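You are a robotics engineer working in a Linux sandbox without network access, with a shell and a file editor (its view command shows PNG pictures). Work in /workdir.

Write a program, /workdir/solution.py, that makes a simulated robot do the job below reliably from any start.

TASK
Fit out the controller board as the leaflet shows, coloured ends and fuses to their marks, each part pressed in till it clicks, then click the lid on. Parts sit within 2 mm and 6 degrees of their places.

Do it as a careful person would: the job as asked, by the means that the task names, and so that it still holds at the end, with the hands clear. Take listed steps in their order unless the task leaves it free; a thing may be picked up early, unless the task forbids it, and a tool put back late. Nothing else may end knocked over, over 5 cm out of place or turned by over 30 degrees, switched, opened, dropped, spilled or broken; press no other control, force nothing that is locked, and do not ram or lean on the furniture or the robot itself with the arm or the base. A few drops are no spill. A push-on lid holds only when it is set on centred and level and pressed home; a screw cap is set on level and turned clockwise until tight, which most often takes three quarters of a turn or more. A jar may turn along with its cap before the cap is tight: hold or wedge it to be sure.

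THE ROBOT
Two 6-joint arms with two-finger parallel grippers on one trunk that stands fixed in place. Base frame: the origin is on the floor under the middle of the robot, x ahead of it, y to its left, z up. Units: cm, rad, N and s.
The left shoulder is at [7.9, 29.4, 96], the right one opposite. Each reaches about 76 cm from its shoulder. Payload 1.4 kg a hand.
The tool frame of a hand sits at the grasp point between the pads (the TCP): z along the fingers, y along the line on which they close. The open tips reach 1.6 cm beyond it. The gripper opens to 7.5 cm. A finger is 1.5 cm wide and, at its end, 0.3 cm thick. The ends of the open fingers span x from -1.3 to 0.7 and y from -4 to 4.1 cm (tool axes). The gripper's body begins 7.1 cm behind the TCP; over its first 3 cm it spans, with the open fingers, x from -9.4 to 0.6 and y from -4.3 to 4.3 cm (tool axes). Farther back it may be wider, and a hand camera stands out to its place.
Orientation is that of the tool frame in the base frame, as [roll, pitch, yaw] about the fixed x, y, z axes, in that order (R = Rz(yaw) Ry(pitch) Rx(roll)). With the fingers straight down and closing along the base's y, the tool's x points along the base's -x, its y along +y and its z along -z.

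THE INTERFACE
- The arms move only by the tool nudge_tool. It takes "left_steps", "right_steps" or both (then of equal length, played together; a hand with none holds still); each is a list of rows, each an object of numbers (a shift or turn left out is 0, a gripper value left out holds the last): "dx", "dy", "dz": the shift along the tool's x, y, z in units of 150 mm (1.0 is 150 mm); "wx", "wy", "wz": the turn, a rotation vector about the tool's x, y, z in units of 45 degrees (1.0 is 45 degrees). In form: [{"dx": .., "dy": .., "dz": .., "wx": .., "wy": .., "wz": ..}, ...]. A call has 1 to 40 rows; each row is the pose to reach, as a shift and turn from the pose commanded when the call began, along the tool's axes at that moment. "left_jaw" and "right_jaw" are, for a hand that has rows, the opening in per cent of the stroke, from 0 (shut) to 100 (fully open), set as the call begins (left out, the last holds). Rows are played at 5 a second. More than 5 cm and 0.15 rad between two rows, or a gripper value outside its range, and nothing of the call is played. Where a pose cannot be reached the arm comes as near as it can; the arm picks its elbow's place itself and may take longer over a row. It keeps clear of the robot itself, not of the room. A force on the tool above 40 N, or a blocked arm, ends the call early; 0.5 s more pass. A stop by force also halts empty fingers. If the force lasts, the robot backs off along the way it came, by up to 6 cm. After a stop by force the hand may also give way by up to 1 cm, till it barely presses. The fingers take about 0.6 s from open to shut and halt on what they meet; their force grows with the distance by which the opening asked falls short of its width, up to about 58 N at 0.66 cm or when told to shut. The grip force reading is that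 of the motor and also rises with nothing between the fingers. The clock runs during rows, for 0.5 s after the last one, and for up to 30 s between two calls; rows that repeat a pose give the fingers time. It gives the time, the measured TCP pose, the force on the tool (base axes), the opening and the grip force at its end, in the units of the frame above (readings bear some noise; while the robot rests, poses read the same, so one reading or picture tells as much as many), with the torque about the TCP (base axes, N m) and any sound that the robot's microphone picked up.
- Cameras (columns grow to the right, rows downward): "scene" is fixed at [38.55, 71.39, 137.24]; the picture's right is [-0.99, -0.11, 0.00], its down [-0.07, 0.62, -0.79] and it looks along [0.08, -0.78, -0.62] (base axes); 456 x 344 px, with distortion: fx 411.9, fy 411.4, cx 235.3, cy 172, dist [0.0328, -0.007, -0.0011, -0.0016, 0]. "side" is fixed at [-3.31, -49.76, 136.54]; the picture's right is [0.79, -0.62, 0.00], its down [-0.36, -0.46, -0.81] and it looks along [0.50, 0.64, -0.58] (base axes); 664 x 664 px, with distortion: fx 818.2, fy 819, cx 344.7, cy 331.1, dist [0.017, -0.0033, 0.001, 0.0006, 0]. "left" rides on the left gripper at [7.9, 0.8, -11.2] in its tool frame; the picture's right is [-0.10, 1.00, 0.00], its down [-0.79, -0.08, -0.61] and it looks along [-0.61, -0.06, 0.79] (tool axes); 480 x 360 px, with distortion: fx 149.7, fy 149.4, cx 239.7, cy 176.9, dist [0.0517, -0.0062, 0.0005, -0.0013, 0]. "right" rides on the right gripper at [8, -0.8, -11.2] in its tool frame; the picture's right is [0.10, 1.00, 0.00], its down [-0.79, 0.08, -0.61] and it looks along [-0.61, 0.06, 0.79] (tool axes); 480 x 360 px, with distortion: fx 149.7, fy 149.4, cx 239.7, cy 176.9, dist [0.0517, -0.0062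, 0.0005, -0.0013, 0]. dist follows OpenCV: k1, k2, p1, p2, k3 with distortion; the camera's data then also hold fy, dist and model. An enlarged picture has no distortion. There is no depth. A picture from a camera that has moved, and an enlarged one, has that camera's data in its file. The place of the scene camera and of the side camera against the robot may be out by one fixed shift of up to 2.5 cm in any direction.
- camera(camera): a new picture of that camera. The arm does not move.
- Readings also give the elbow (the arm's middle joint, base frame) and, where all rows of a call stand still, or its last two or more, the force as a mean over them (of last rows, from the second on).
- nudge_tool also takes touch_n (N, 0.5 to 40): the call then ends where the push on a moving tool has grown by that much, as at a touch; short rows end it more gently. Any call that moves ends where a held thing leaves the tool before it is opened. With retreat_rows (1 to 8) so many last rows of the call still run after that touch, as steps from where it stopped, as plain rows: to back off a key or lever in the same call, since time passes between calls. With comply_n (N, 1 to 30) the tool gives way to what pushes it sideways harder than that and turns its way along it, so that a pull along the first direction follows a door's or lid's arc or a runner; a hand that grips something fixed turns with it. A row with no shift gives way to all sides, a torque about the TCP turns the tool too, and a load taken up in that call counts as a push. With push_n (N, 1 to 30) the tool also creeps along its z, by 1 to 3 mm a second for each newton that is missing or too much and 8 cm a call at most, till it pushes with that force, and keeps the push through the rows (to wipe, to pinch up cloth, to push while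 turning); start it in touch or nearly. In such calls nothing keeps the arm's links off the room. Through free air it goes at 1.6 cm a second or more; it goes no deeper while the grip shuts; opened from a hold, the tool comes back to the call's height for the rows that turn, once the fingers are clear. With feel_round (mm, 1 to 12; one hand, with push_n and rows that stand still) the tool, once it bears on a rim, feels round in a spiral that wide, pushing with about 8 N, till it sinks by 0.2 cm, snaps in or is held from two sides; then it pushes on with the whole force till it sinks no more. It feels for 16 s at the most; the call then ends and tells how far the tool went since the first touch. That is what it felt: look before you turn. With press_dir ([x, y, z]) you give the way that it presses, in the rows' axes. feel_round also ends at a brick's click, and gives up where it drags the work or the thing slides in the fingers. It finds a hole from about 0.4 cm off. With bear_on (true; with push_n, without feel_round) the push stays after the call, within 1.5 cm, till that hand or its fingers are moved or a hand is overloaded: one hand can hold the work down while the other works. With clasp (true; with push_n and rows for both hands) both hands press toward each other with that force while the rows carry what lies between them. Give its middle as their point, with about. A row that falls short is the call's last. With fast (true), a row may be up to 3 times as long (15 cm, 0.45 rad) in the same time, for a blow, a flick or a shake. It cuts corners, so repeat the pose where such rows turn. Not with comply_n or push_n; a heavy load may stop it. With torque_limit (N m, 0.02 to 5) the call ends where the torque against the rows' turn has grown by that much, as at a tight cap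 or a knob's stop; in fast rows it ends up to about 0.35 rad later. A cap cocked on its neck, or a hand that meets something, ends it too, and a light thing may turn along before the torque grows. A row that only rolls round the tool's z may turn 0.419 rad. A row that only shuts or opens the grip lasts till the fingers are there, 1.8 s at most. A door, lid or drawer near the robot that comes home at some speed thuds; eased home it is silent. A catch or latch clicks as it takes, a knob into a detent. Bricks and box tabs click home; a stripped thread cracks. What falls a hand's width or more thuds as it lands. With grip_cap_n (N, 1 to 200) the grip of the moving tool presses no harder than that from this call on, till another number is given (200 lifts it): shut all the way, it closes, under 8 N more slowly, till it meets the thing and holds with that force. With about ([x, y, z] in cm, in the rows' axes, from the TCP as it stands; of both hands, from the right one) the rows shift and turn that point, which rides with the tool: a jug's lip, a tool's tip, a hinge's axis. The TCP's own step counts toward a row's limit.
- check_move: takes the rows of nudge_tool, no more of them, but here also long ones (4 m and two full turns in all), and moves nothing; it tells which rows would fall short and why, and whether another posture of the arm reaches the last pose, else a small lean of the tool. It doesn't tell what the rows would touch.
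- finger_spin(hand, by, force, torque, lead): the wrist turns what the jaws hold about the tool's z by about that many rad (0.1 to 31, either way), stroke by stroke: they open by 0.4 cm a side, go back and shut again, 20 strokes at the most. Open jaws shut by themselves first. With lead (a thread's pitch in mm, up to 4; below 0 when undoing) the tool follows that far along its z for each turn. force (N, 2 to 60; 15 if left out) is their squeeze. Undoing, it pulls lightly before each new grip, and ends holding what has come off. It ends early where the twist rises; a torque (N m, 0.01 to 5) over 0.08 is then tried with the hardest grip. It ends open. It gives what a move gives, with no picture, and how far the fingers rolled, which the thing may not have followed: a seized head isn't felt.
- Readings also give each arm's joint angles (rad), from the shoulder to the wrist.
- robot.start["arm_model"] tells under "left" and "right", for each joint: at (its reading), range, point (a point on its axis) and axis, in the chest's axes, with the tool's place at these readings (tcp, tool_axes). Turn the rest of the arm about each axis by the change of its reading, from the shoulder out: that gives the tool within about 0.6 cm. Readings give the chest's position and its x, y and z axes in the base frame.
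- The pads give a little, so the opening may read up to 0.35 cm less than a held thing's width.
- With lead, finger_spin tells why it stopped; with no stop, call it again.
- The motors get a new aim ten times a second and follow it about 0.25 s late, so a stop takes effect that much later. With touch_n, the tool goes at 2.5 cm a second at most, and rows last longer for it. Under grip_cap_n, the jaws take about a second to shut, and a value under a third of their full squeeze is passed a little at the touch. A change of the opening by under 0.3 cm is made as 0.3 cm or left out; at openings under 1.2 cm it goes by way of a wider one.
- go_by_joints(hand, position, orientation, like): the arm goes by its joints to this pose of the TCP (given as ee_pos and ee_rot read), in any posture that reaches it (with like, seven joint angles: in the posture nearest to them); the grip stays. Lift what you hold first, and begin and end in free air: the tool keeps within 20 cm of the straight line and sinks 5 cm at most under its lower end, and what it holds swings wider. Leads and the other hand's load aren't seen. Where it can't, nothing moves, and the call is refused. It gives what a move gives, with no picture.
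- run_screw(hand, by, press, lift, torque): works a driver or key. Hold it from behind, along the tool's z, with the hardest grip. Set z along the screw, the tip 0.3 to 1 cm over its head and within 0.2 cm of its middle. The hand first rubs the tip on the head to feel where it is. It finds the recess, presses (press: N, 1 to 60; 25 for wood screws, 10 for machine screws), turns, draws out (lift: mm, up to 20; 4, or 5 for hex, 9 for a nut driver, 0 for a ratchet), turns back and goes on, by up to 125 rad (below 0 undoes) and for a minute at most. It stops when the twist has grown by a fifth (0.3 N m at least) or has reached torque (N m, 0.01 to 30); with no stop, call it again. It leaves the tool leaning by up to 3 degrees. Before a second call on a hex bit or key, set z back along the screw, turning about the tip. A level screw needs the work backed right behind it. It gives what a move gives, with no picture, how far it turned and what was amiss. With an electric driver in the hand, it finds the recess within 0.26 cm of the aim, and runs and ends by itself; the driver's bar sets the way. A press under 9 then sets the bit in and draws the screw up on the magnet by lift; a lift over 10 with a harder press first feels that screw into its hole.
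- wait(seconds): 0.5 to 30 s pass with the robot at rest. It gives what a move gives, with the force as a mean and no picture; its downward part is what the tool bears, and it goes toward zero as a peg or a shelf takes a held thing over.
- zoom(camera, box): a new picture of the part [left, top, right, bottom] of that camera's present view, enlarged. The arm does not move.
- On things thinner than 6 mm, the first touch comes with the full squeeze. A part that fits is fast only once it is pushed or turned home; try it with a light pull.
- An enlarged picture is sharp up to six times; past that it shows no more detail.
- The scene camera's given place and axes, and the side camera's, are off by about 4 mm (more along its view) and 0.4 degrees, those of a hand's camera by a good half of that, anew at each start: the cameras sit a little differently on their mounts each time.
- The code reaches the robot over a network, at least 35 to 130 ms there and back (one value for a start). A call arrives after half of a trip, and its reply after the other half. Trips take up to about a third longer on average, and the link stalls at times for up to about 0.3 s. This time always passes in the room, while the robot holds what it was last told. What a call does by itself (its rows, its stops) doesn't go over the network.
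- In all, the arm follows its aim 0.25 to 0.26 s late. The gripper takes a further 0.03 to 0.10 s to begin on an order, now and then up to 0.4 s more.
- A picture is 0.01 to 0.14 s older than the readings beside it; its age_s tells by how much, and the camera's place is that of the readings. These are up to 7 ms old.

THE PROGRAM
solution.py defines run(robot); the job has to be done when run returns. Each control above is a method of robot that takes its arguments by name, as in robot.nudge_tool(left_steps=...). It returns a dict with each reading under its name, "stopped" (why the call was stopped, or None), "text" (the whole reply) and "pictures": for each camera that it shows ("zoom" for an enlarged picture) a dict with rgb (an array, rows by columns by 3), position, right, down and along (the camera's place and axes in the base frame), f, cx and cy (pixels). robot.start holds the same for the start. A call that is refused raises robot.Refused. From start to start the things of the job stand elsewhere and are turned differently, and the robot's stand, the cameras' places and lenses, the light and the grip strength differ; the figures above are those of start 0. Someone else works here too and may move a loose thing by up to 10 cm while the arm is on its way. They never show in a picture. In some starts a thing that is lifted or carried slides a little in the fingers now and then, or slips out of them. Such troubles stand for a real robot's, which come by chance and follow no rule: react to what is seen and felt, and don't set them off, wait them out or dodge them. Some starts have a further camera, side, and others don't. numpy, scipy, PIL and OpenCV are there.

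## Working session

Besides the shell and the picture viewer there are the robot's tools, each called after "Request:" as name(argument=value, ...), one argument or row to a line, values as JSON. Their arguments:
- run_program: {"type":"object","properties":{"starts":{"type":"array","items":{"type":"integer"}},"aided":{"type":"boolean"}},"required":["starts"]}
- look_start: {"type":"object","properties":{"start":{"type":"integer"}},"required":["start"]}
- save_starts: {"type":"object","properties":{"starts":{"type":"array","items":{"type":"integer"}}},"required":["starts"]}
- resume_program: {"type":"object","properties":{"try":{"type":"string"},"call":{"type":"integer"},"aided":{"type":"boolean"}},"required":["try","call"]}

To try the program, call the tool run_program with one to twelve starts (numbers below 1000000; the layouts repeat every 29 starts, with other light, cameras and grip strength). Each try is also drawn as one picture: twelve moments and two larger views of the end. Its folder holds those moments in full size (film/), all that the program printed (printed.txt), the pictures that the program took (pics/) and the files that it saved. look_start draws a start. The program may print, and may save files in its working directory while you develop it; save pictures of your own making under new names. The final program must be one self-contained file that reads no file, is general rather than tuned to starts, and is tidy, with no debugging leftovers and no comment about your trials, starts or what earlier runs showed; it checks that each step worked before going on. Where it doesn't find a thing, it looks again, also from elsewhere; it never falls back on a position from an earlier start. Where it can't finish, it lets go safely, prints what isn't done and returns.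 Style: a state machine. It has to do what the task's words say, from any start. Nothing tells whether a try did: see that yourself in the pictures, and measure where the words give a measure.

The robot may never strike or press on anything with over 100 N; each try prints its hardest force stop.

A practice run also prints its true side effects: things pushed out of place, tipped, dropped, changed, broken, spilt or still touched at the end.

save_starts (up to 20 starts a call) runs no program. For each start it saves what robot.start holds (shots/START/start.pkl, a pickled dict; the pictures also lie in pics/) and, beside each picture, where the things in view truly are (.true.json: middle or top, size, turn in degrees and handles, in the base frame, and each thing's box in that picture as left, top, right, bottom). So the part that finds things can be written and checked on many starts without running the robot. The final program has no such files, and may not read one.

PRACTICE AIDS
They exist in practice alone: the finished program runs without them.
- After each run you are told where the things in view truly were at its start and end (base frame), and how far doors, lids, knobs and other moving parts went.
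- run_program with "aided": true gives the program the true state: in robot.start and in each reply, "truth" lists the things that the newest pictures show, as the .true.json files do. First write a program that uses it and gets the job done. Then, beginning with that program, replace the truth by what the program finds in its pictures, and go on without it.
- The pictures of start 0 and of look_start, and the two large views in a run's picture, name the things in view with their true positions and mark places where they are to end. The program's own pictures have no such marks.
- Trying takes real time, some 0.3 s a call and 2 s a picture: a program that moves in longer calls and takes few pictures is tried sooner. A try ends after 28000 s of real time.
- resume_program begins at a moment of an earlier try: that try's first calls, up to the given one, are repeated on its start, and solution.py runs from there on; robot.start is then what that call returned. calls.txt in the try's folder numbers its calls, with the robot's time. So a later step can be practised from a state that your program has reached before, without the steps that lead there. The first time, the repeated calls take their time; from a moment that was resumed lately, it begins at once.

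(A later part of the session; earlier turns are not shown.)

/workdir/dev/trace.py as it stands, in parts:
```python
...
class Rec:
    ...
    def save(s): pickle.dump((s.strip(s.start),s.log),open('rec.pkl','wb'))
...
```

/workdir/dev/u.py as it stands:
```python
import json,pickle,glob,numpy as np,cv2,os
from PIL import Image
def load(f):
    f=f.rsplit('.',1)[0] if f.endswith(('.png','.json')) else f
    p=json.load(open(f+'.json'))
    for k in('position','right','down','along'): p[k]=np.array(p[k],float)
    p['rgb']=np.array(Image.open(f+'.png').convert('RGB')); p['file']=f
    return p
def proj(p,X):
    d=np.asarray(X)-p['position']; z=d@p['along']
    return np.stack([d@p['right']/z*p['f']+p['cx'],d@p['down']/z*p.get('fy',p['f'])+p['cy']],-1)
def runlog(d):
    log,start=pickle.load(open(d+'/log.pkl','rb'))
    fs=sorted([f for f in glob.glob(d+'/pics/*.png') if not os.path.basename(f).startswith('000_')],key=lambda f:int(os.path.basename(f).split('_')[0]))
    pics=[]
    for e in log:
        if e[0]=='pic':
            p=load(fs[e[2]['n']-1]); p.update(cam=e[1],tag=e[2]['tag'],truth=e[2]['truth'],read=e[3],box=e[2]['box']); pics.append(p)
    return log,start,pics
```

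```bash
cd /workdir && cat src/f_arm.py src/g_plan.py
```

```text
# ----------------------------------------------------------------------------- arms

STROKE = 7.5
GRIP_FORCE = 40
PINCH = np.array([-0.05, 0.0, 0.85])
OFFSET_SPREAD = np.array([0.7, 1.0, 1.0, 4.0, 2.0, 2.0]) * DEG
PLAY_SPREAD = np.array([0.13, 0.15, 0.15, 0.3, 0.3, 0.3]) * DEG
FRICTION_LAG = np.array([0.05, 0.25, 0.1, 0.42, 0.42, 0.58]) * DEG
GIVE_PER_N_CM = np.array([0.14, 0.14, 0.14, 3.8, 4.0, 5.3]) * DEG / 100


class Interrupted(Exception):
    """A move was cut short."""


class Arm:
    """An arm with its gripper and camera.  Its pose is the belief of where the tool truly is."""

    def __init__(self, rig, side):
        self.rig, self.side, self.belief = rig, side, rig.belief
        self.chain = Chain(rig.robot.start, side)
        self.command, self.adrift = self.reading(), False
        self.angles = self.chain.joints(self.command)
        self.errors = np.zeros(15)
        self.span = self.belief.add(np.diag(np.r_[1.5, 0.7, 0.7, OFFSET_SPREAD, PLAY_SPREAD] ** 2), self.correct)
        self.lens = rig.robot.start["pictures"][side]
        self.camera = Frame(self.belief, inv(self.command) @ picture_pose(self.lens), doubt(0.3, 0.3), self)
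        self.correct(self.errors)

    def correct(self, step):
        """The errors are a shift of the whole arm, lasting joint offsets and passing ones."""
        self.errors = self.errors + step
        T, self.joint_rates = self.chain.forward(self.angles + self.errors[3:9] + self.errors[9:])
        self.pose = shift(*self.errors[:3]) @ T

    def rates(self):
        shifts = np.r_[self.pose[:3, :3].T, np.zeros((3, 3))]
        return self.belief.rates(self.span, np.c_[shifts, self.joint_rates, self.joint_rates])

    def read(self, name):
        return self.rig.readings[f"{self.side}_{name}"]

    def reading(self):
        return pose(Rotation.from_euler("xyz", self.read("ee_rot")).as_matrix(), self.read("ee_pos"))

    @property
    def opening(self):
        return self.read("grip_width")

    @property
    def push(self):
        """The upward force on the tool."""
        return self.rig.readings.get(f"{self.side}_mean force", self.read("wrist_force"))[2]

    def follow(self):
        """Take in a new reading; the passing errors are forgotten as the arm moves on."""
        angles = self.chain.joints(self.reading())
        travel = abs(angles - self.angles).max()
        keep = np.exp(-min(travel / 0.02, 0.12) - travel / 0.5)
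        self.angles = angles
        self.belief.fade(self.span, np.r_[np.ones(9), np.full(6, keep)],
                         np.diag(np.r_[np.full(3, 0.03 ** 2 * travel), PLAY_SPREAD ** 2 * 0.2 * travel,
                                       PLAY_SPREAD ** 2 * (1 - keep ** 2)]))
        self.correct(np.r_[np.zeros(9), (keep - 1) * self.errors[9:]])

    def slack(self, goals):
        return self.chain.slack(shift(*-self.errors[:3]) @ goals, self.errors[3:9])

    def angles_for(self, goal):
        return self.chain.joints(self.chain.bent(shift(*-self.errors[:3]) @ goal)) - self.errors[3:9] - self.errors[9:]

    def aim(self, goal):
        """The command that brings the tool to goal, with a lead against each joint's friction."""
        angles = self.angles_for(goal)
        return self.chain.forward(angles + FRICTION_LAG * np.tanh(3 * (angles - self.angles) / FRICTION_LAG))[0]

    def play(self, commands, opening=None, **options):
        units = np.r_[15.0, 15.0, 15.0, np.full(3, np.pi / 4)]
        rows = [dict(zip(("dx", "dy", "dz", "wx", "wy", "wz"), map(float, twist_of(inv(self.command) @ T) / units)))
                for T in commands]
        options[f"{self.side}_steps"] = rows
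        if opening is not None:
            options[f"{self.side}_jaw"] = float(np.clip(100 * opening / STROKE, 0, 100))
        reply = self.rig.take(self.rig.robot.nudge_tool(**options))
        self.command = commands[-1]
        if reply["stopped"]:
            self.command, self.adrift = self.reading(), True
            raise Interrupted(self)

    def way(self, start, end, pace):
        """Eased rows, of pace (cm) at most, straight for the pads and within the wrist's range."""
        first, last = self.chain.joints(start), self.chain.joints(end)
        gap = apply(end, PINCH) - apply(start, PINCH)
        knots = [start] + [self.chain.forward(first + u * (last - first))[0] for u in (0.25, 0.5, 0.75)] + [end]
        if abs(last - first).max() < 0.5:
            knots = [start, end]
        turn = max(norm(rotation_vector(inv(A) @ B)) for A, B in zip(knots, knots[1:])) * (len(knots) - 1)
        count = int(1.5 * max(norm(gap) / pace, turn / 0.14, abs(last - first).max() / 0.14)) + 1
        rows = []
        for u in np.arange(1, count + 1) / count:
            eased = u * u * (3 - 2 * u)
            knot = min(int(eased * (len(knots) - 1)), len(knots) - 2)
            turned = between(knots[knot], knots[knot + 1], eased * (len(knots) - 1) - knot)
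            rows.append(pose(turned[:3, :3], apply(start, PINCH) + eased * gap) @ shift(*-PINCH))
        return rows

    def glide(self, *commands, pace=2.5, hold=1, **options):
        """Command straight moves from one pose to the next."""
        commands = [self.chain.bent(T) for T in commands]
        rows = [self.chain.bent(row) for A, B in zip((self.command, *commands), commands) for row in self.way(A, B, pace)]
        rows += rows[-1:] * hold
        for i in range(0, len(rows), 40):
            self.play(rows[i:i + 40], **options)

    def move(self, goal, **options):
        self.glide(self.aim(goal), **options)

    def rise(self, height, **options):
        self.move(shift(z=height) @ self.pose, pace=1.0, **options)
        if self.adrift:
            self.settle()

    def settle(self):
        """Shake the joints free of friction, so that the reading tells the command that a stop has left."""
        angles = self.chain.joints(self.command)
        swings = np.r_[np.linspace(3, 0, 28) * np.tile((1, 1, -1, -1), 7), 0, 0]
        self.play([self.chain.forward(angles + swing * FRICTION_LAG)[0] for swing in swings])
        self.command, self.adrift = self.reading(), False

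    def touch_down(self, steps):
        """Go down step by step until something bears the tool."""
        free = self.push
        for step in steps:
            self.glide(shift(z=-step) @ self.command, pace=0.3, hold=3)
            if self.push > max(free, 0) + 2.5:
                break

    def grip(self, opening, rows=4):
        self.play([self.command] * rows, opening, grip_cap_n=GRIP_FORCE)

    def bear(self, goal, point, force):
        """Keep the tool at goal while the soft joints push it straight down through a point.

        A slight side force circles meanwhile, which frees a part that binds.
        """
        angles = self.angles_for(goal)
        levers = (adjoint(shift(*-point) @ self.pose) @ self.joint_rates)[:3]
        sways = (0.4 + 0.06 * force) * np.r_[np.linspace(1, 0.3, 12), 0, 0, 0] * np.exp(1j * np.pi / 3 * np.arange(15))
        rows = [self.chain.forward(angles + GIVE_PER_N_CM * ((sway.real, sway.imag, -force) @ levers))[0] for sway in sways]
        self.play(self.way(self.command, rows[-1], 0.6) + rows)

    def snap(self, points):
        """An enlarged picture from the hand's camera that takes in those points."""
        whole = np.array(self.lens["rgb"].shape[1::-1])
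        seen = apply(inv(self.camera.pose), points)
        rays = seen[:, :2] / np.maximum(seen[:, 2:], 1.0)
        squares = np.minimum((rays ** 2).sum(1, keepdims=True), 3.0)
        k1, k2 = self.lens.get("dist", (0, 0))[:2]
        pixels = rays * (1 + k1 * squares + k2 * squares ** 2) * self.lens["f"] + (self.lens["cx"], self.lens["cy"])
        size = np.rint(whole * np.clip((np.ptp(pixels, axis=0) / whole).max(), 1 / 6, 1))
        corner = np.clip(np.rint((pixels.min(0) + pixels.max(0) - size) / 2), 0, whole - size)
        box = [int(v) for v in (*corner, *(corner + size))]
        return View(self.rig.robot.zoom(camera=self.side, box=box)["pictures"]["zoom"], self.camera.pose)


class Rig:
    """The robot, its latest readings, and the belief about it and the things before it."""

    def __init__(self, robot):
        self.robot, self.readings = robot, robot.start
        self.belief = Belief()
        self.arms = [Arm(self, side) for side in ("left", "right")]
        self.things = []
        self.clicks = 0

    def other(self, arm):
        return self.arms[arm is self.arms[0]]

    def add(self, shape, kind=None):
        self.things.append(Thing(self.belief, shape, kind))
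        return self.things[-1]

    def known(self, *but):
        return [thing for thing in self.things if thing.parent and thing not in but]

    def take(self, reply):
        self.readings = reply
        self.clicks += any(sound in str(reply.get("heard")) for sound in ("snap", "click"))
        for arm in self.arms:
            arm.follow()
        return reply

    def bodies(self, arm, but=None):
        """All that an arm's camera may see, its own hand first, in that camera's axes."""
        eye = inv(arm.camera.pose)
        return ([(finger_shape(one.opening), eye @ one.pose) for one in (arm, self.other(arm))]
                + [(thing.shape, eye @ thing.pose) for thing in self.known(but)])

    def observe(self, arm, view, thing, least=0.45, jump=None, only_jump=False):
        """Fit a thing near where it is believed to be and, if it shows, update the belief.

        jump is the covariance of a move that it may have made; it counts if the picture speaks for it.
        """
        guess, rates = thing.seen_from(arm.camera)
        spread = self.belief.spread(rates)
        wide = spread if jump is None else spread + jump
        seen = measure(view, thing.shape, guess, wide, self.bodies(arm, thing), least)
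        if seen.found:
            if evidence(wide, seen.information, seen.pull) > evidence(spread, seen.information, seen.pull) + 3:
                thing.loosen(jump)
            elif only_jump:
                return seen
            self.belief.update(lambda: thing.seen_from(arm.camera), seen.information, seen.pull)
        return seen

    def observe_fingers(self, arm):
        """Learn from a picture of the fingers how the camera sits on the hand."""
        view = arm.snap(around(arm.pose[:3, 3], 5.5))
        rates = -adjoint(arm.camera.local) @ self.belief.rates(arm.camera.span)
        seen = measure(view, *self.bodies(arm)[0], self.belief.spread(rates), (), 0.55)
        if seen.found:
            self.belief.update(lambda: (inv(arm.camera.local), rates), seen.information, seen.pull)
        return seen


# ----------------------------------------------------------------------------- planning

DOWN = pose(np.diag([-1.0, 1.0, -1.0]))
PAD = 0.75
BARRED = 100.0
DETOUR = 2.5
LINE_OF_SIGHT = [(0.5 + 7.4 * u, 0, 1.8 - 13.0 * u, -1.3) for u in np.linspace(0.2, 0.7, 7)]
HAND_BALLS = np.array([(x, y, -7.6, 0.5) for x in (-8.9, -4.4, 0.1) for y in (-3.8, 0, 3.8)]
                      + [(8.8, 0, -12.2, 2.7), (-4.4, 0, -16.6, 5.0), (-4.4, 0, -24.0, 5.5)] + LINE_OF_SIGHT)
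FINGER_POINTS = np.array([(-0.8, 0.2, 1.6), (0.7, 0.2, 1.6), (-1.3, 0.5, 0.4), (0.7, 0.5, 0.4), (-2.5, 0.75, -1.3),
                          (-0.8, 0.75, -1.3), (0.8, 0.75, -1.3), (-4.0, 1.2, -2.6), (0.9, 1.2, -2.6), (-6.5, 2.0, -4.8)])


def hand(pinch, heading, lean):
    """The tool's pose with its pads at a point, its fingers leaning from straight down toward heading."""
    return shift(*pinch) @ spin(z=heading) @ spin(y=-lean) @ DOWN @ shift(*-PINCH)


class Grasp:
    """A way to hold a part: the tool's pose in the part's axes, and the width between the pads."""

    def __init__(self, heading, lean, middle, floor, width, cost):
        self.lean, self.width = lean, width
        self.tool = hand((0, middle, floor + PAD * (abs(np.sin(lean)) + np.cos(lean))), heading, lean)
        self.cost = cost + ((lean - 12 * DEG) / (22 * DEG)) ** 2


class Kind:
    """A sort of part.  Its holds, across x and across y, give the y of the pads' middle,
    the lowest that they may reach, the width there and a cost.  mouth and seat are the heights
    of its foot as it enters its socket and when it is home; it enters if it is off by less than play."""

    def __init__(self, name, shape, holds, mouth, seat, two_way=False, upright=None, play=0.15):
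        self.name, self.shape, self.seat, self.depth, self.play = name, shape, seat, mouth - seat, play
        self.stands, self.upright = not upright, upright or shape
        self.turns = [np.eye(4), spin(z=np.pi)] if two_way else [np.eye(4)]
        self.grasps = [Grasp(heading * DEG, lean * DEG, *holds[heading % 180 == 0])
                       for heading in (0, 90, 180, 270) for lean in range(-25, 51, 5)]
        (x0, y0), (x1, y1) = shape.low[:2], shape.high[:2]
        ends = [(x0, y0, 0), (x1, y0, 0), (x1, y1, 0), (x0, y1, 0)]
        self.rim = np.concatenate([np.linspace(a, b, int(norm(np.subtract(a, b)) / 1.5) + 1, endpoint=False)
                                   for a, b in zip(ends, ends[1:] + ends[:1])])


DRIVER = Kind("motor driver", driver_shape(), [(0.25, 1.3, 1.0, 0), (0, 0.95, 1.94, 1.5)], 1.72, 1.17)
FUSES = {paint: Kind(f"{paint} fuse", Shape(fuse_solids(paint), 3), [(0, 0.95, 1.8, 3), (0, 0.95, 0.43, 0)], 1.79, 1.14,
                     True, Shape(fuse_solids(paint) + holder_solids(), 4)) for paint in FUSE_SOCKETS}
TERMINAL = Kind("terminal block", terminal_shape(), [(-0.05, 1.15, 1.98, 0), (0, 1.15, 1.32, 0)], 1.88, 1.03)
RELAY = Kind("relay", relay_shape(), [(0, 1.1, 1.73, 0), (0, 1.1, 2.23, 0)], 1.71, 1.17, True)
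RADIO = Kind("radio module", radio_shape(), [(0.15, 1.18, 1.69, 0), (0.4, 1.18, 2.3, 0.5)], 1.72, 1.14)
LID = Kind("lid", lid_shape(), [(0, 4.65, 4.9, 0), (0, 4.65, 4.9, 0)], 1.55, 0.7, True, play=0.3)
LEAFLET = [[(DRIVER, socket) for socket in DRIVER_SOCKETS],
           [(FUSES[paint], socket) for paint, socket in FUSE_SOCKETS.items()],
           [(TERMINAL, socket) for socket in TERMINAL_SOCKETS],
           [(RELAY, RELAY_SOCKET), (RADIO, RADIO_SOCKET)],
           [(LID, (0.0, 0.0))]]


class Slot:
    """A place on the board, and the part that has clicked into it."""

    def __init__(self, kind, socket):
        self.kind, self.part = kind, None
        self.seats = [shift(*socket, kind.seat) @ turn for turn in kind.turns]
        self.distrust = np.zeros((len(self.seats), 1, len(kind.grasps)))


class Aim:
    """Where to set a part in.  A picture misjudges it most along the line of sight,
    so each miss is taken as news of where on that line the socket lies."""

    def __init__(self, kind):
        self.kind, self.misses, self.aside = kind, 0, np.zeros(2)
        self.errors = kind.play * np.linspace(-5, 5, 101)
        self.odds = 1 / (1 + (self.errors / kind.play / 1.5) ** 2)

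    def miss(self, sight, tried, left):
        """The part did not enter at the places tried, and came to rest with that way left to go."""
        places, play = np.outer(self.errors, sight / norm(sight)), self.kind.play
        nearest = norm(places[:, None, :2] - tried, axis=-1).min(1)
        self.odds *= 1 - 0.85 * np.exp(-(nearest / play) ** 4)
        by_height = 0.03 + np.exp(-((left - self.kind.depth - places[:, 2]) / 0.24) ** 2)
        self.aside = places[(self.odds * by_height).argmax(), :2]
        self.misses += 1


class Transfer:
    """One carry of a part to a goal in the axes of its ground: into a slot, or else onto the tray."""

    def __init__(self, cost, part, arm, grasp, ground, goal, slot=None):
        self.cost, self.part, self.arm, self.grasp = cost, part, arm, grasp
        self.ground, self.goal, self.slot = ground, goal, slot

    def shun(self, cost):
        """Make it dearer to fill the slot with the hand turned this way."""
        ways = np.array([[[(seat @ grasp.tool)[:3, 1] for grasp in self.part.kind.grasps]] for seat in self.slot.seats])
        self.slot.distrust += cost * (ways @ (self.goal @ self.grasp.tool)[:3, 1] > 0.9)


def box_gap(points, thing):
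    """How far points lie outside the box around a thing."""
    local = apply(inv(thing.pose), points)
    beyond = np.maximum(thing.shape.low - local, local - thing.shape.high)
    return norm(np.maximum(beyond, 0), axis=-1) + np.minimum(beyond.max(-1), 0)


def shortfall(room, ample, least):
    """A cost that is 0 with ample room, grows as it shrinks, and bars less than the least."""
    part = np.maximum((ample - room) / (ample - least), 0)
    return 4 * part ** 2 + BARRED * (part > 1)


class Planner:
    """Weighs the arms' ways to hold and carry a part, for reach and for room around the hand."""

    def __init__(self, rig, board, tray):
        self.rig, self.board, self.tray = rig, board, tray

    def gaps(self, points, part):
        """The distance from points to the table and to all things on it but the part."""
        gaps = [box_gap(points, thing) for thing in self.rig.known(part, self.board, self.tray)]
        return np.min([points[..., 2] - self.tray.pose[2, 3] - TRAY_FLOOR + 0.1, *gaps], 0)

    def hand_room(self, tools, openings, part):
        """The room around the fingers and around the rest of the hand, which also keeps
        above whatever may stand to the left and right of the work."""
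        fingers = FINGER_POINTS + np.broadcast_to(openings, len(tools))[:, None, None] * np.array([0, 0.5, 0])
        local = np.concatenate([fingers, fingers * (1, -1, 1), np.tile(HAND_BALLS[:, :3], (len(tools), 1, 1))], 1)
        points = local @ tools[:, :3, :3].transpose(0, 2, 1) + tools[:, None, :3, 3]
        gaps, count = self.gaps(points, part), 2 * len(FINGER_POINTS)
        work = np.r_[self.board.corners(), self.tray.corners()]
        balls = points[:, count:]
        aside = np.maximum(work[:, 1].min() - balls[..., 1], balls[..., 1] - work[:, 1].max())
        outside = np.maximum(3.0 - aside, balls[..., 2] - work[:, 2].min() - 7.0)
        radii = HAND_BALLS[:, 3]
        return gaps[:, :count].min(1), np.minimum(gaps[:, count:] - radii, outside - radii.clip(-0.3)).min(1)

    def costs(self, part, places, grasps):
        """The cost of holding a part, per place, arm and grasp."""
        tools = np.array(places)[:, None] @ np.array([grasp.tool for grasp in grasps])
        slack = [np.minimum(arm.slack(tools), arm.slack(shift(z=4.0) @ tools) + 0.3) for arm in self.rig.arms]
        cost = shortfall(np.stack(slack, 1), 3.5, 1.0) + np.array([grasp.cost for grasp in grasps]) / 2
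        place, grasp = np.nonzero((cost < BARRED).any(1))
        if len(place):
            openings = np.array([g.width + 1.0 for g in grasps])
            fingers, rest = self.hand_room(tools[place, grasp], openings[grasp], part)
            cost[place, :, grasp] += (shortfall(fingers, 0.4, 0.0) + shortfall(rest, 2.0, 0.3))[:, None]
        return cost

    def picks(self, part):
        """The cost of taking a part, per arm and grasp; a held part leaves no choice."""
        grasps = part.kind.grasps
        if part.parent not in self.rig.arms:
            return self.costs(part, [part.pose], grasps)[0]
        costs = np.full((2, len(grasps)), BARRED)
        costs[self.rig.arms.index(part.parent), np.argmin([norm(rotation_vector(part.local @ g.tool)) for g in grasps])] = 0
        return costs

    def fits(self, slot):
        """The cost of filling a slot, per seat, arm and grasp; a low camera judges depth badly."""
        grazing = np.array([max(grasp.lean / DEG - 25, 0) / 8 for grasp in slot.kind.grasps])
        return self.costs(None, [self.board.pose @ seat for seat in slot.seats], slot.kind.grasps) + grazing ** 2 + slot.distrust

    def spots(self, part):
        """Poses on the tray where a part may be stood, and what their tightness costs."""
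        half = self.tray.shape.high[:2] - 0.4
        step = 1.0 if part.kind is LID else 2.0
        spots = np.array([flat_pose(x, y, TRAY_FLOOR, yaw * DEG) for x in np.arange(-14, 14.1, step)
                          for y in np.arange(-11, 11.1, step) for yaw in range(0, 360 // len(part.kind.turns), 30)])
        rims = part.kind.rim @ spots[:, :3, :3].transpose(0, 2, 1) + spots[:, None, :3, 3]
        room = (half - abs(rims[..., :2])).min((1, 2))
        for thing in self.rig.known(part, self.tray):
            room = np.minimum(room, box_gap(apply(self.tray.pose, rims + (0, 0, 0.3)), thing).min(1))
        cost = shortfall(room, 1.8, 0.6) / 2
        return spots[room > 0.6], cost[room > 0.6]

    def transfer(self, part, costs, ground, goals, slot=None):
        goal, arm, grasp = np.unravel_index(costs.argmin(), costs.shape)
        return Transfer(costs.min(), part, self.rig.arms[arm], part.kind.grasps[grasp], ground, goals[goal], slot)

    def plan(self, parts, slots):
        """The next carry toward filling the slots, far ones first, by way of the tray where that is easier."""
        options = []
        for (part, pick), (slot, fit) in itertools.product([(p, self.picks(p)) for p in parts], [(s, self.fits(s)) for s in slots]):
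            if part.kind is slot.kind:
                direct = self.transfer(part, pick + fit, self.board, slot.seats, slot)
                at_best = min(direct.cost, pick.min() + fit.min() + DETOUR)
                options.append((at_best - pick.min() / 2 - (self.board.pose @ direct.goal)[0, 3], at_best, direct))
        for _, at_best, best in sorted(options, key=lambda option: option[0]):
            if best.part.kind.stands and at_best < min(best.cost, BARRED):
                best = min(filter(None, (best, self.detour(best.part, best.slot))), key=lambda transfer: transfer.cost)
            if best.cost < BARRED:
                return best
        return None

    def detour(self, part, slot):
        """A carry to a spot on the tray; given a slot, to the one from which it is best filled."""
        spots, onward = self.spots(part)
        if not len(spots):
            return None
        stands = self.costs(part, self.tray.pose @ spots, part.kind.grasps)
        if slot:
            onward = onward + (stands + self.fits(slot).min(0)).min((1, 2)) + DETOUR
        best = self.transfer(part, self.picks(part) + stands + onward[:, None, None], self.tray, spots)
        return best if best.cost < BARRED else None
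```

```bash
cd /workdir && cat dev/trace.py dev/lib.py dev/replay.py v/pp.py; grep -n -i "set_down\|vacant" runs/020_start78/trace.txt | head -20
```

```text
# ---- dev tracing
import re, pickle, time, sys, traceback
np.set_printoptions(precision=2, suppress=True, linewidth=200)
LOG=[]
def say(*a): LOG.append(' '.join(str(x) for x in a))
def tw(T):
    t=twist_of(T); return '[%5.2f %5.2f %5.2f|%4.1f %4.1f %4.1f]'%(*t[:3],*t[3:]/DEG)
def extra(r):
    return ' / '.join(l for l in r['text'].split('\n') if l and not l.startswith(('left_','right_','chest','time','left joints','right joints')))
class Rec:
    def __init__(s, robot):
        s.robot=robot; s.start=robot.start; s.Refused=robot.Refused; s.log=[]; s.truth=robot.start.get('truth'); s.npic=0
    def strip(s,r):
        r=dict(r); r['pictures']={k:{a:b for a,b in p.items() if a!='rgb'} for k,p in (r.get('pictures') or {}).items()}; return r
    def __getattr__(s,n):
        def f(**k):
            r=getattr(s.robot,n)(**k); s.log.append((n,k,s.strip(r)))
            if r.get('truth'): s.truth=r['truth']
            if r.get('pictures'): s.npic+=1
            elif n=='nudge_tool':
                h='left' if 'left_steps' in k else 'right'
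                s.last='F%s w%.2f'%(np.array(r.get(h+'_mean force',r[h+'_wrist_force'])).round(0),r[h+'_grip_width'])
                if extra(r) and not re.fullmatch("stops so far[^/]*",extra(r)): say('    !',len(s.log),extra(r)[:200])
            return r
        return f
    def save(s): pickle.dump((s.strip(s.start),s.log),open('rec.pkl','wb'))
JOB=[None]
def _trace(name):
    f=getattr(Job,name)
    def g(self):
        JOB[0]=self; say(' ',name,'#%d'%len(self.rig.robot.log)); r=f(self)
        t=self.transfer
        if name=='choose' and t and r.__name__=='approach':
            say('==',t.part.kind.name,t.arm.side,'head %d lean %d cost %.1f'%(round(yaw_of(t.grasp.tool@inv(DOWN))/DEG),round(t.grasp.lean/DEG),t.cost),'at',t.part.pose[:3,3].round(1),'to','slot' if t.slot else 'tray',(t.ground.pose@t.goal)[:2,3].round(1))
        return r
    g.__name__=name; setattr(Job,name,g)
_n=list(Job.__dict__)
for n in _n[_n.index('calibrate'):]:
    if not n.startswith('_'): _trace(n)
_obs=Rig.observe
def _observe(self,arm,view,thing,*a,**k):
    f=_obs(self,arm,view,thing,*a,**k); j=JOB[0]
    s='    p%d %s %.2f/%d%s'%(self.robot.npic,thing.kind.name[:5] if thing.kind else 'board' if thing is j.scene.board else 'other',f.share,f.count,'' if f.found else ' MISS')
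    if thing is j.part and j.transfer:
        G=j.transfer.grasp.tool
        if thing.parent is j.scene.table: s+=' tool'+tw(inv(thing.pose)@j.arm.pose@inv(G))
        else:
            if j.aim and norm(j.offset()[:2,3])<3: s+=' off'+tw(shift(*j.aim.aside)@j.offset())+(' aim%s'%j.aim.aside.round(2) if j.aim.misses else '')
            if thing.parent is j.arm: s+=' held'+tw(G@thing.local)
        s+=' '+self.robot.last
    elif thing is not j.scene.board or not j.transfer: s+=' at(%.1f %.1f %.2f %.0f)'%(*thing.pose[:3,3],yaw_of(thing.pose)/DEG)
    if LOG[-1].startswith('    p%d '%self.robot.npic): LOG[-1]+=s[s.index(' ',5):]
    else: say(s)
    return f
Rig.observe=_observe
_of=Rig.observe_fingers
def _ofn(self,arm):
    f=_of(self,arm); say('    p%d fingers %.2f/%d'%(self.robot.npic,f.share,f.count),arm.camera.local[:3,3]); return f
Rig.observe_fingers=_ofn
_run=run
def run(robot):
    robot=Rec(robot); t0=time.process_time()
    try: _run(robot)
    except Exception: say(traceback.format_exc()); raise
    finally:
        say('cpu',time.process_time()-t0,'pics',robot.npic)
        if type(robot.robot).__name__!='Replay': robot.save(); open('trace.txt','w').write('\n'.join(LOG)+'\n')

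OBS=[]
_obs2=Rig.observe
def _name(j,t):
    if t.kind: return t.kind.name+('+' if t.shape is not t.kind.shape else '')
    return 'board' if t is j.scene.board else 'tray' if t is j.scene.tray else 'holder'
def _observe2(self,arm,view,thing,*a,**k):
    j=JOB[0]; eye=inv(arm.camera.pose); g,r=thing.seen_from(arm.camera)
    o=dict(pic=self.robot.npic,call=len(self.robot.log),name=_name(j,thing),guess=g,spread=self.belief.spread(r),cam=arm.camera.pose,side=arm.side,
      others=[('fingers',eye@one.pose,one.opening) for one in (arm,self.other(arm))]+[(_name(j,t),eye@t.pose,t.parent is j.scene.board) for t in self.known(thing)],
      state=[l for l in LOG if re.match(r'  \w+ #',l)][-1].split()[0],held=thing.parent in self.arms,mine=thing is j.part)
    f=_obs2(self,arm,view,thing,*a,**k)
    o.update(T=f.T,share=f.share,count=f.count,found=f.found,after=thing.seen_from(arm.camera)[0]); OBS.append(o); return f
Rig.observe=_observe2
_save=Rec.save
def _save2(s): _save(s); pickle.dump(OBS,open('obs.pkl','wb'))
Rec.save=_save2
import sys,glob,os,json,pickle,time
sys.path.insert(0,'/workdir/dev')
from u import load
from PIL import Image
from types import SimpleNamespace as NS
exec(compile(''.join(open(f).read() for f in sorted(glob.glob('/workdir/src/*.py'))),'solution.py','exec'))
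np.set_printoptions(precision=2,suppress=True,linewidth=200)
_s=open('/workdir/dev/pm.py').read(); exec(_s[_s.index('def tpose'):])
def pics(d): return sorted([f for f in glob.glob(d+'/pics/*.png') if not os.path.basename(f).startswith('000_')],key=lambda f:int(os.path.basename(f).split('_')[0]))
LAY=pickle.load(open('/workdir/dev/layouts.pkl','rb'))
def xyy(T): return '(%.1f %.1f %.2f %.0f)'%(*T[:3,3],yaw_of(T)/DEG)
def SH():
    S={k.name:k.shape for k in (DRIVER,TERMINAL,RELAY,RADIO,LID,*FUSES.values())}
    S.update({k.name+'+':k.upright for k in FUSES.values()}); S.update(board=board_shape(),tray=tray_shape(),holder=Shape(holder_solids())); return S
SHAPES=SH()
def obs(d):
    O=pickle.load(open(d+'/obs.pkl','rb')); fs=pics(d)
    return [NS(file=fs[o['pic']-1],run=d,**o) for o in O]
def vw(o): return View(load(o.file),o.cam)
def oth(o): return [(finger_shape(x),T) if n=='fingers' else (SHAPES[n],T) for n,T,x in o.others]
def tws(T):
    t=twist_of(T); return '[%5.2f %5.2f %5.2f|%4.1f %4.1f %4.1f]'%(*t[:3],*t[3:]/DEG)
import sys; sys.path.insert(0,'/workdir/dev')
from lib import *
import lib
exec(open('/workdir/dev/trace.py').read(),lib.__dict__)
class End(Exception): pass
class Replay:
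    """feeds recorded replies back; skips ahead to the next call of the asked sort"""
    Refused=RuntimeError
    def __init__(s,d,upto=10**9):
        s.start,s.calls=pickle.load(open(d+'/rec.pkl','rb')); s.fs=pics(d); s.i=0; s.n=0; s.upto=upto; s.lastr=s.start
        for p in s.start['pictures'].values(): p['rgb']=np.zeros((360,480,3),np.uint8)
    def zoom(s,**k):
        while s.i<len(s.calls) and s.calls[s.i][0]!='zoom': s.lastr=s.calls[s.i][2]; lib.JOB[0].rig.take(s.lastr); s.i+=1
        if s.i>=len(s.calls) or s.n>=s.upto: raise End
        n,kk,r=s.calls[s.i]; s.i+=1
        if kk['camera']!=k['camera']: print('diverged at picture',s.n+1); raise End
        r['pictures']['zoom']['rgb']=load(s.fs[s.n])['rgb']; s.n+=1; return r
    def nudge_tool(s,**k):
        if s.i>=len(s.calls): raise End
        if s.calls[s.i][0]=='nudge_tool': s.lastr=s.calls[s.i][2]; s.i+=1
        return s.lastr
def replay(d,upto=10**9):
    lib.LOG.clear()
    try: lib.run(Replay(d,upto))
    except End: lib.LOG.pop(-2)
    return lib.JOB[0]
if __name__=='__main__':
    replay(sys.argv[1],int(sys.argv[2]) if len(sys.argv)>2 else 10**9); print('\n'.join(lib.LOG))
# pp.py run cols cell i j k / a:b:c  -> v/a.png montage of pictures by number (1-based)
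import sys,glob,os
from PIL import Image, ImageDraw
d,cols,s=sys.argv[1],int(sys.argv[2]),int(sys.argv[3])
fs=sorted([f for f in glob.glob(d+'/pics/*.png') if not os.path.basename(f).startswith('000_')],key=lambda f:int(os.path.basename(f).split('_')[0]))
idx=[]
for a in sys.argv[4:]: idx+=list(range(*map(int,a.split(':')))) if ':' in a else [int(a)]
idx=[i if i>0 else len(fs)+1+i for i in idx]
ims=[Image.open(fs[i-1]).convert('RGB') for i in idx]; ims=[im.resize((s,int(im.size[1]*s/im.size[0])),Image.LANCZOS) for im in ims]
h=max(im.size[1] for im in ims); W=Image.new('RGB',(s*cols,h*((len(ims)+cols-1)//cols)))
for i,im in enumerate(ims):
    ImageDraw.Draw(im).text((2,2),str(idx[i]),fill=(255,255,0)); W.paste(im,((i%cols)*s,(i//cols)*h))
W.save('/workdir/v/a.png')
39:  set_down #56
59:  set_down #93
78:  set_down #115
97:  set_down #148
101:  set_down #150
```

```bash
cd /workdir && cut -c1-170 runs/020_start78/trace.txt | sed -n 1,110p
```

```text
  calibrate #0
    p1 fingers 0.80/99 [  8.27  -0.94 -11.51]
    p2 fingers 0.93/117 [  8.19   0.88 -11.21]
  survey #6
    p4 board 0.95/282 at(56.1 16.7 74.00 -177)
    p5 board 0.86/536 at(56.0 16.8 74.01 -177)
    p7 lid 0.71/83 at(50.5 -18.0 75.15 -1)
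    p8 lid 0.58/161 at(50.0 -17.9 75.30 -1)
    p10 other 0.68/40 at(49.6 -9.8 74.87 90)
    p11 other 0.61/50 at(49.3 -9.7 74.86 89)
    p12 other 0.95/40 at(49.3 -9.5 74.94 89)
    p13 board 0.82/436 at(55.6 17.4 74.88 -174)
    p14 other 0.93/51 at(47.5 -10.1 74.94 89)
    p15 board 0.93/163 at(55.4 17.4 75.04 -174)
  search #29
    p17 radio 0.89/230 at(41.4 -7.1 75.43 -90)
    p18 relay 1.00/57 at(51.5 -7.2 75.42 89)
    p19 motor 0.87/40 at(57.1 -7.3 75.43 -90)
    p20 motor 0.83/40 at(57.1 -2.3 75.43 -91)
    p21 motor 0.83/43 at(52.2 -2.2 75.44 -91)
    p22 termi 0.91/89 at(47.0 -2.2 75.44 -91)
    p23 termi 0.97/106 at(47.1 2.9 75.45 -91)
    p24 motor 0.81/51 at(57.1 2.7 75.44 -90)
    p25 motor 0.78/60 at(52.3 2.8 75.43 -90)
    p27 blue  0.06/5 MISS at(38.6 -16.1 75.49 0) blue  0.15/14 MISS at(38.6 -12.9 75.49 7)
    p28 blue  0.99/106 at(38.0 -1.9 75.45 89)
    p29 red f 0.98/95 at(38.1 3.0 75.44 89)
  choose #44
== motor driver left head 90 lean 20 cost 5.2 at [52.3  2.8 75.4] to tray [ 38.5 -11.8]
  approach #44
    p30 motor 0.91/192 tool[ 0.09 -0.06  3.72| 0.2 -0.2  0.4] F[-0.  0.  1.] w2.31
  straddle #46
    p31 motor 0.85/232 tool[-0.03  0.15  1.76| 0.7 -0.3 -0.1] F[-4.  3.  2.] w2.31
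    p32 motor 0.86/232 tool[-0.07  0.07  0.62| 0.3 -0.0  0.1] F[-1.  0.  2.] w2.31
    p33 motor 0.83/216 tool[-0.08  0.08  0.08| 0.2  0.2 -0.0] F[-6.  4.  1.] w2.31
  take #52
    p34 motor 0.74/155 held[-0.03 -0.12 -0.06|-0.8  0.5  0.2] F[ 2. -1. -4.] w0.99
  carry #55
  set_down #56
    p35 motor 0.49/105 off[ 0.63 -0.45  4.35|-0.9 -0.8  0.0] held[-0.03 -0.12 -0.06|-0.8  0.5  0.2] F[ 2. -2. 12.] w0.99 motor 0.49/106 MISS off[ 0.63 -0.45  4.35|-0.9 -0
  search #57
    p37 radio 0.84/147 at(41.9 -7.0 75.19 -90)
    p38 relay 1.00/64 at(52.0 -7.1 75.18 89)
    p39 motor 0.83/40 at(57.6 -7.2 75.19 -90)
    p40 motor 0.89/58 at(57.6 -2.2 75.18 -90)
    p41 motor 0.18/12 MISS at(38.9 -11.6 75.18 -90)
    p42 motor 0.11/5 MISS at(38.8 -22.3 75.18 -23)
    p43 motor 0.87/65 at(52.7 -2.1 75.17 -90)
    p44 termi 0.97/113 at(47.5 -2.0 75.18 -90)
    p45 blue  0.04/3 MISS at(39.2 -15.5 75.24 27)
    p46 blue  0.04/3 MISS at(39.2 -15.6 75.24 27)
    p47 termi 0.96/139 at(47.5 3.0 75.17 -90)
    p48 blue  0.99/93 at(38.3 -1.9 75.22 89)
    p50 motor 0.16/11 MISS at(38.9 -11.5 75.16 -93)
    p55 motor 0.88/126 at(57.5 2.9 75.16 -91)
    p66 red f 0.98/48 at(39.0 3.3 75.11 89)
  choose #91
  carry #91
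  set_down #93
    p67 motor 0.37/80 off[-0.15 -0.42  3.67|-0.7  0.4  0.4] held[-0.03 -0.12 -0.06|-0.8  0.5  0.2] F[-5.  9.  7.] w0.99 motor 0.36/79 MISS off[-0.15 -0.42  3.67|-0.7  0.4
  search #94
    p69 radio 0.85/148 at(42.0 -7.2 75.04 -90)
    p70 relay 1.00/64 at(52.1 -7.4 75.04 89)
    p71 motor 0.83/39 at(57.7 -7.4 75.05 -90)
    p72 motor 0.89/58 at(57.7 -2.4 75.04 -90)
    p73 motor 0.17/11 MISS at(39.1 -12.5 75.04 -90)
    p74 termi 0.94/107 at(47.6 -2.3 75.05 -90)
    p75 motor 0.87/65 at(52.8 -2.3 75.04 -90)
    p76 termi 0.94/133 at(47.6 2.7 75.04 -90)
    p77 blue  0.06/4 MISS at(39.4 -16.9 75.10 40)
    p78 blue  1.00/67 at(38.5 -2.2 75.09 89)
    p80 motor 0.15/10 MISS at(39.0 -12.5 75.03 -90)
    p81 motor 0.11/5 MISS at(39.2 -23.2 75.03 -20)
    p85 motor 0.89/127 at(57.6 2.6 75.03 -91)
    p86 red f 0.82/76 at(38.5 2.8 75.09 89)
  choose #114
  carry #114
  set_down #115
    p87 motor 0.39/85 off[ 0.09 -0.34  3.23|-0.7  0.0  0.2] held[-0.03 -0.12 -0.06|-0.8  0.5  0.2] F[-6.  8.  0.] w0.99 motor 0.40/89 MISS off[ 0.09 -0.34  3.23|-0.7  0.0
  search #116
    p89 radio 0.85/148 at(42.0 -7.4 75.03 -90)
    p90 relay 1.00/64 at(52.1 -7.5 75.03 90)
    p91 motor 0.79/38 at(57.7 -7.6 75.03 -90)
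    p92 motor 0.85/55 at(57.7 -2.6 75.03 -90)
    p93 termi 0.94/130 at(47.6 2.6 75.02 -90)
    p94 motor 0.17/11 MISS at(39.1 -12.7 75.02 -90)
    p95 motor 0.83/62 at(52.7 -2.5 75.02 -90)
    p96 termi 0.94/104 at(47.5 -2.5 75.02 -90)
    p98 blue  0.04/3 MISS at(39.5 -17.1 75.08 40)
    p99 blue  0.98/64 at(38.4 -2.4 75.07 90)
    p101 motor 0.16/10 MISS at(39.0 -12.7 75.02 -90)
    p103 motor 0.09/4 MISS at(39.3 -23.4 75.02 -20)
    p106 motor 0.86/109 at(57.5 2.5 75.02 -90)
    p114 red f 0.98/49 at(38.9 2.8 75.00 89)
  choose #146
  carry #146
  set_down #148
    p115 motor 0.33/71 MISS off[-0.19 -0.03  3.42|-0.2  0.5  0.1] held[-0.03 -0.12 -0.06|-0.8  0.5  0.2] F[-6.  8.  0.] w0.99 motor 0.34/75 MISS off[-0.19 -0.03  3.42|-0.
  put_back #149
  carry #149
  set_down #150
    p116 motor 0.31/68 MISS off[-0.19 -0.05  3.44|-0.2  0.4  0.1] held[-0.03 -0.12 -0.06|-0.8  0.5  0.2] F[-1.  2.  1.] w0.99 motor 0.32/70 MISS off[-0.19 -0.05  3.44|-0.
  finish #151
cpu 39.019245732 pics 116
```

```bash
cd /workdir && python3 v/pp.py runs/020_start78 3 420 34 35 36 67 87 116 && ls runs/020_start78 runs/020_start78/film && python3 v/t23.py runs/020_start78 54 58
```

```text
runs/020_start78:
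calls.txt
film
film.png
obs.pkl
pics
printed.txt
rec.pkl
solution.py
trace.txt

runs/020_start78/film:
00_0s.png
01_18s.png
02_34s.png
03_48s.png
04_66s.png
05_79s.png
06_101s.png
07_117s.png
08_139s.png
09_157s.png
10_194s.png
11_211s.png
54 83.3    zoom                              read-cmd [-0.066  0.018 -0.356] [ 0.18  0.04 -0.13] 0.02
55 90.0 move 29 cmd [ 37.468 -12.975  81.774] read-cmd [-0.328  0.505  0.776] [1.11 0.48 0.83] [ 0.906  0.965  1.023  0.843  1.309 -0.675]
56 90.1    zoom                              read-cmd [-0.441  0.506  0.793] [1.07 0.4  0.88] 0.033
57 94.4 move 17 cmd [39.141 -4.483 97.816] read-cmd [-0.021 -0.167 -0.236] [-0.39  0.13 -0.52] [0.801 0.684 0.922 1.168 1.552 0.009]
```

View /workdir/v/a.png

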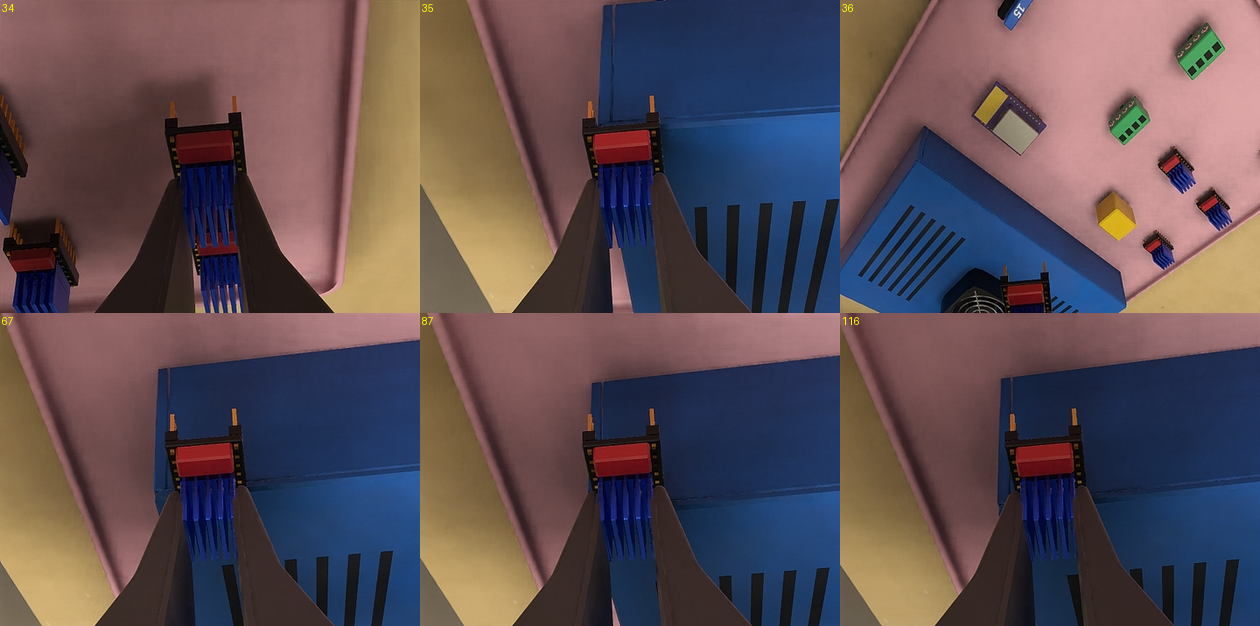

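```bash
cd /workdir && cat runs/020_start78/printed.txt | head -20; python3 - <<'E'
from PIL import Image
import glob
fs=sorted(glob.glob('runs/020_start78/film/*.png'))
ims=[Image.open(fs[i]).convert('RGB') for i in (0,3,4,5,6,11)]
print(ims[0].size)
w=440;h=int(ims[0].size[1]*w/ims[0].size[0])
W=Image.new('RGB',(3*w,2*h))
for i,im in enumerate(ims): W.paste(im.resize((w,h)),((i%3)*w,(i//3)*h))
W.save('v/a.png')
E
```

```text
Stopped: the tray has no free place.
Stopped: the tray has no free place.
Not fitted: motor driver, motor driver, motor driver, motor driver, motor driver, red fuse, blue fuse, terminal block, terminal block, relay, radio module, lid
(640, 400)
```

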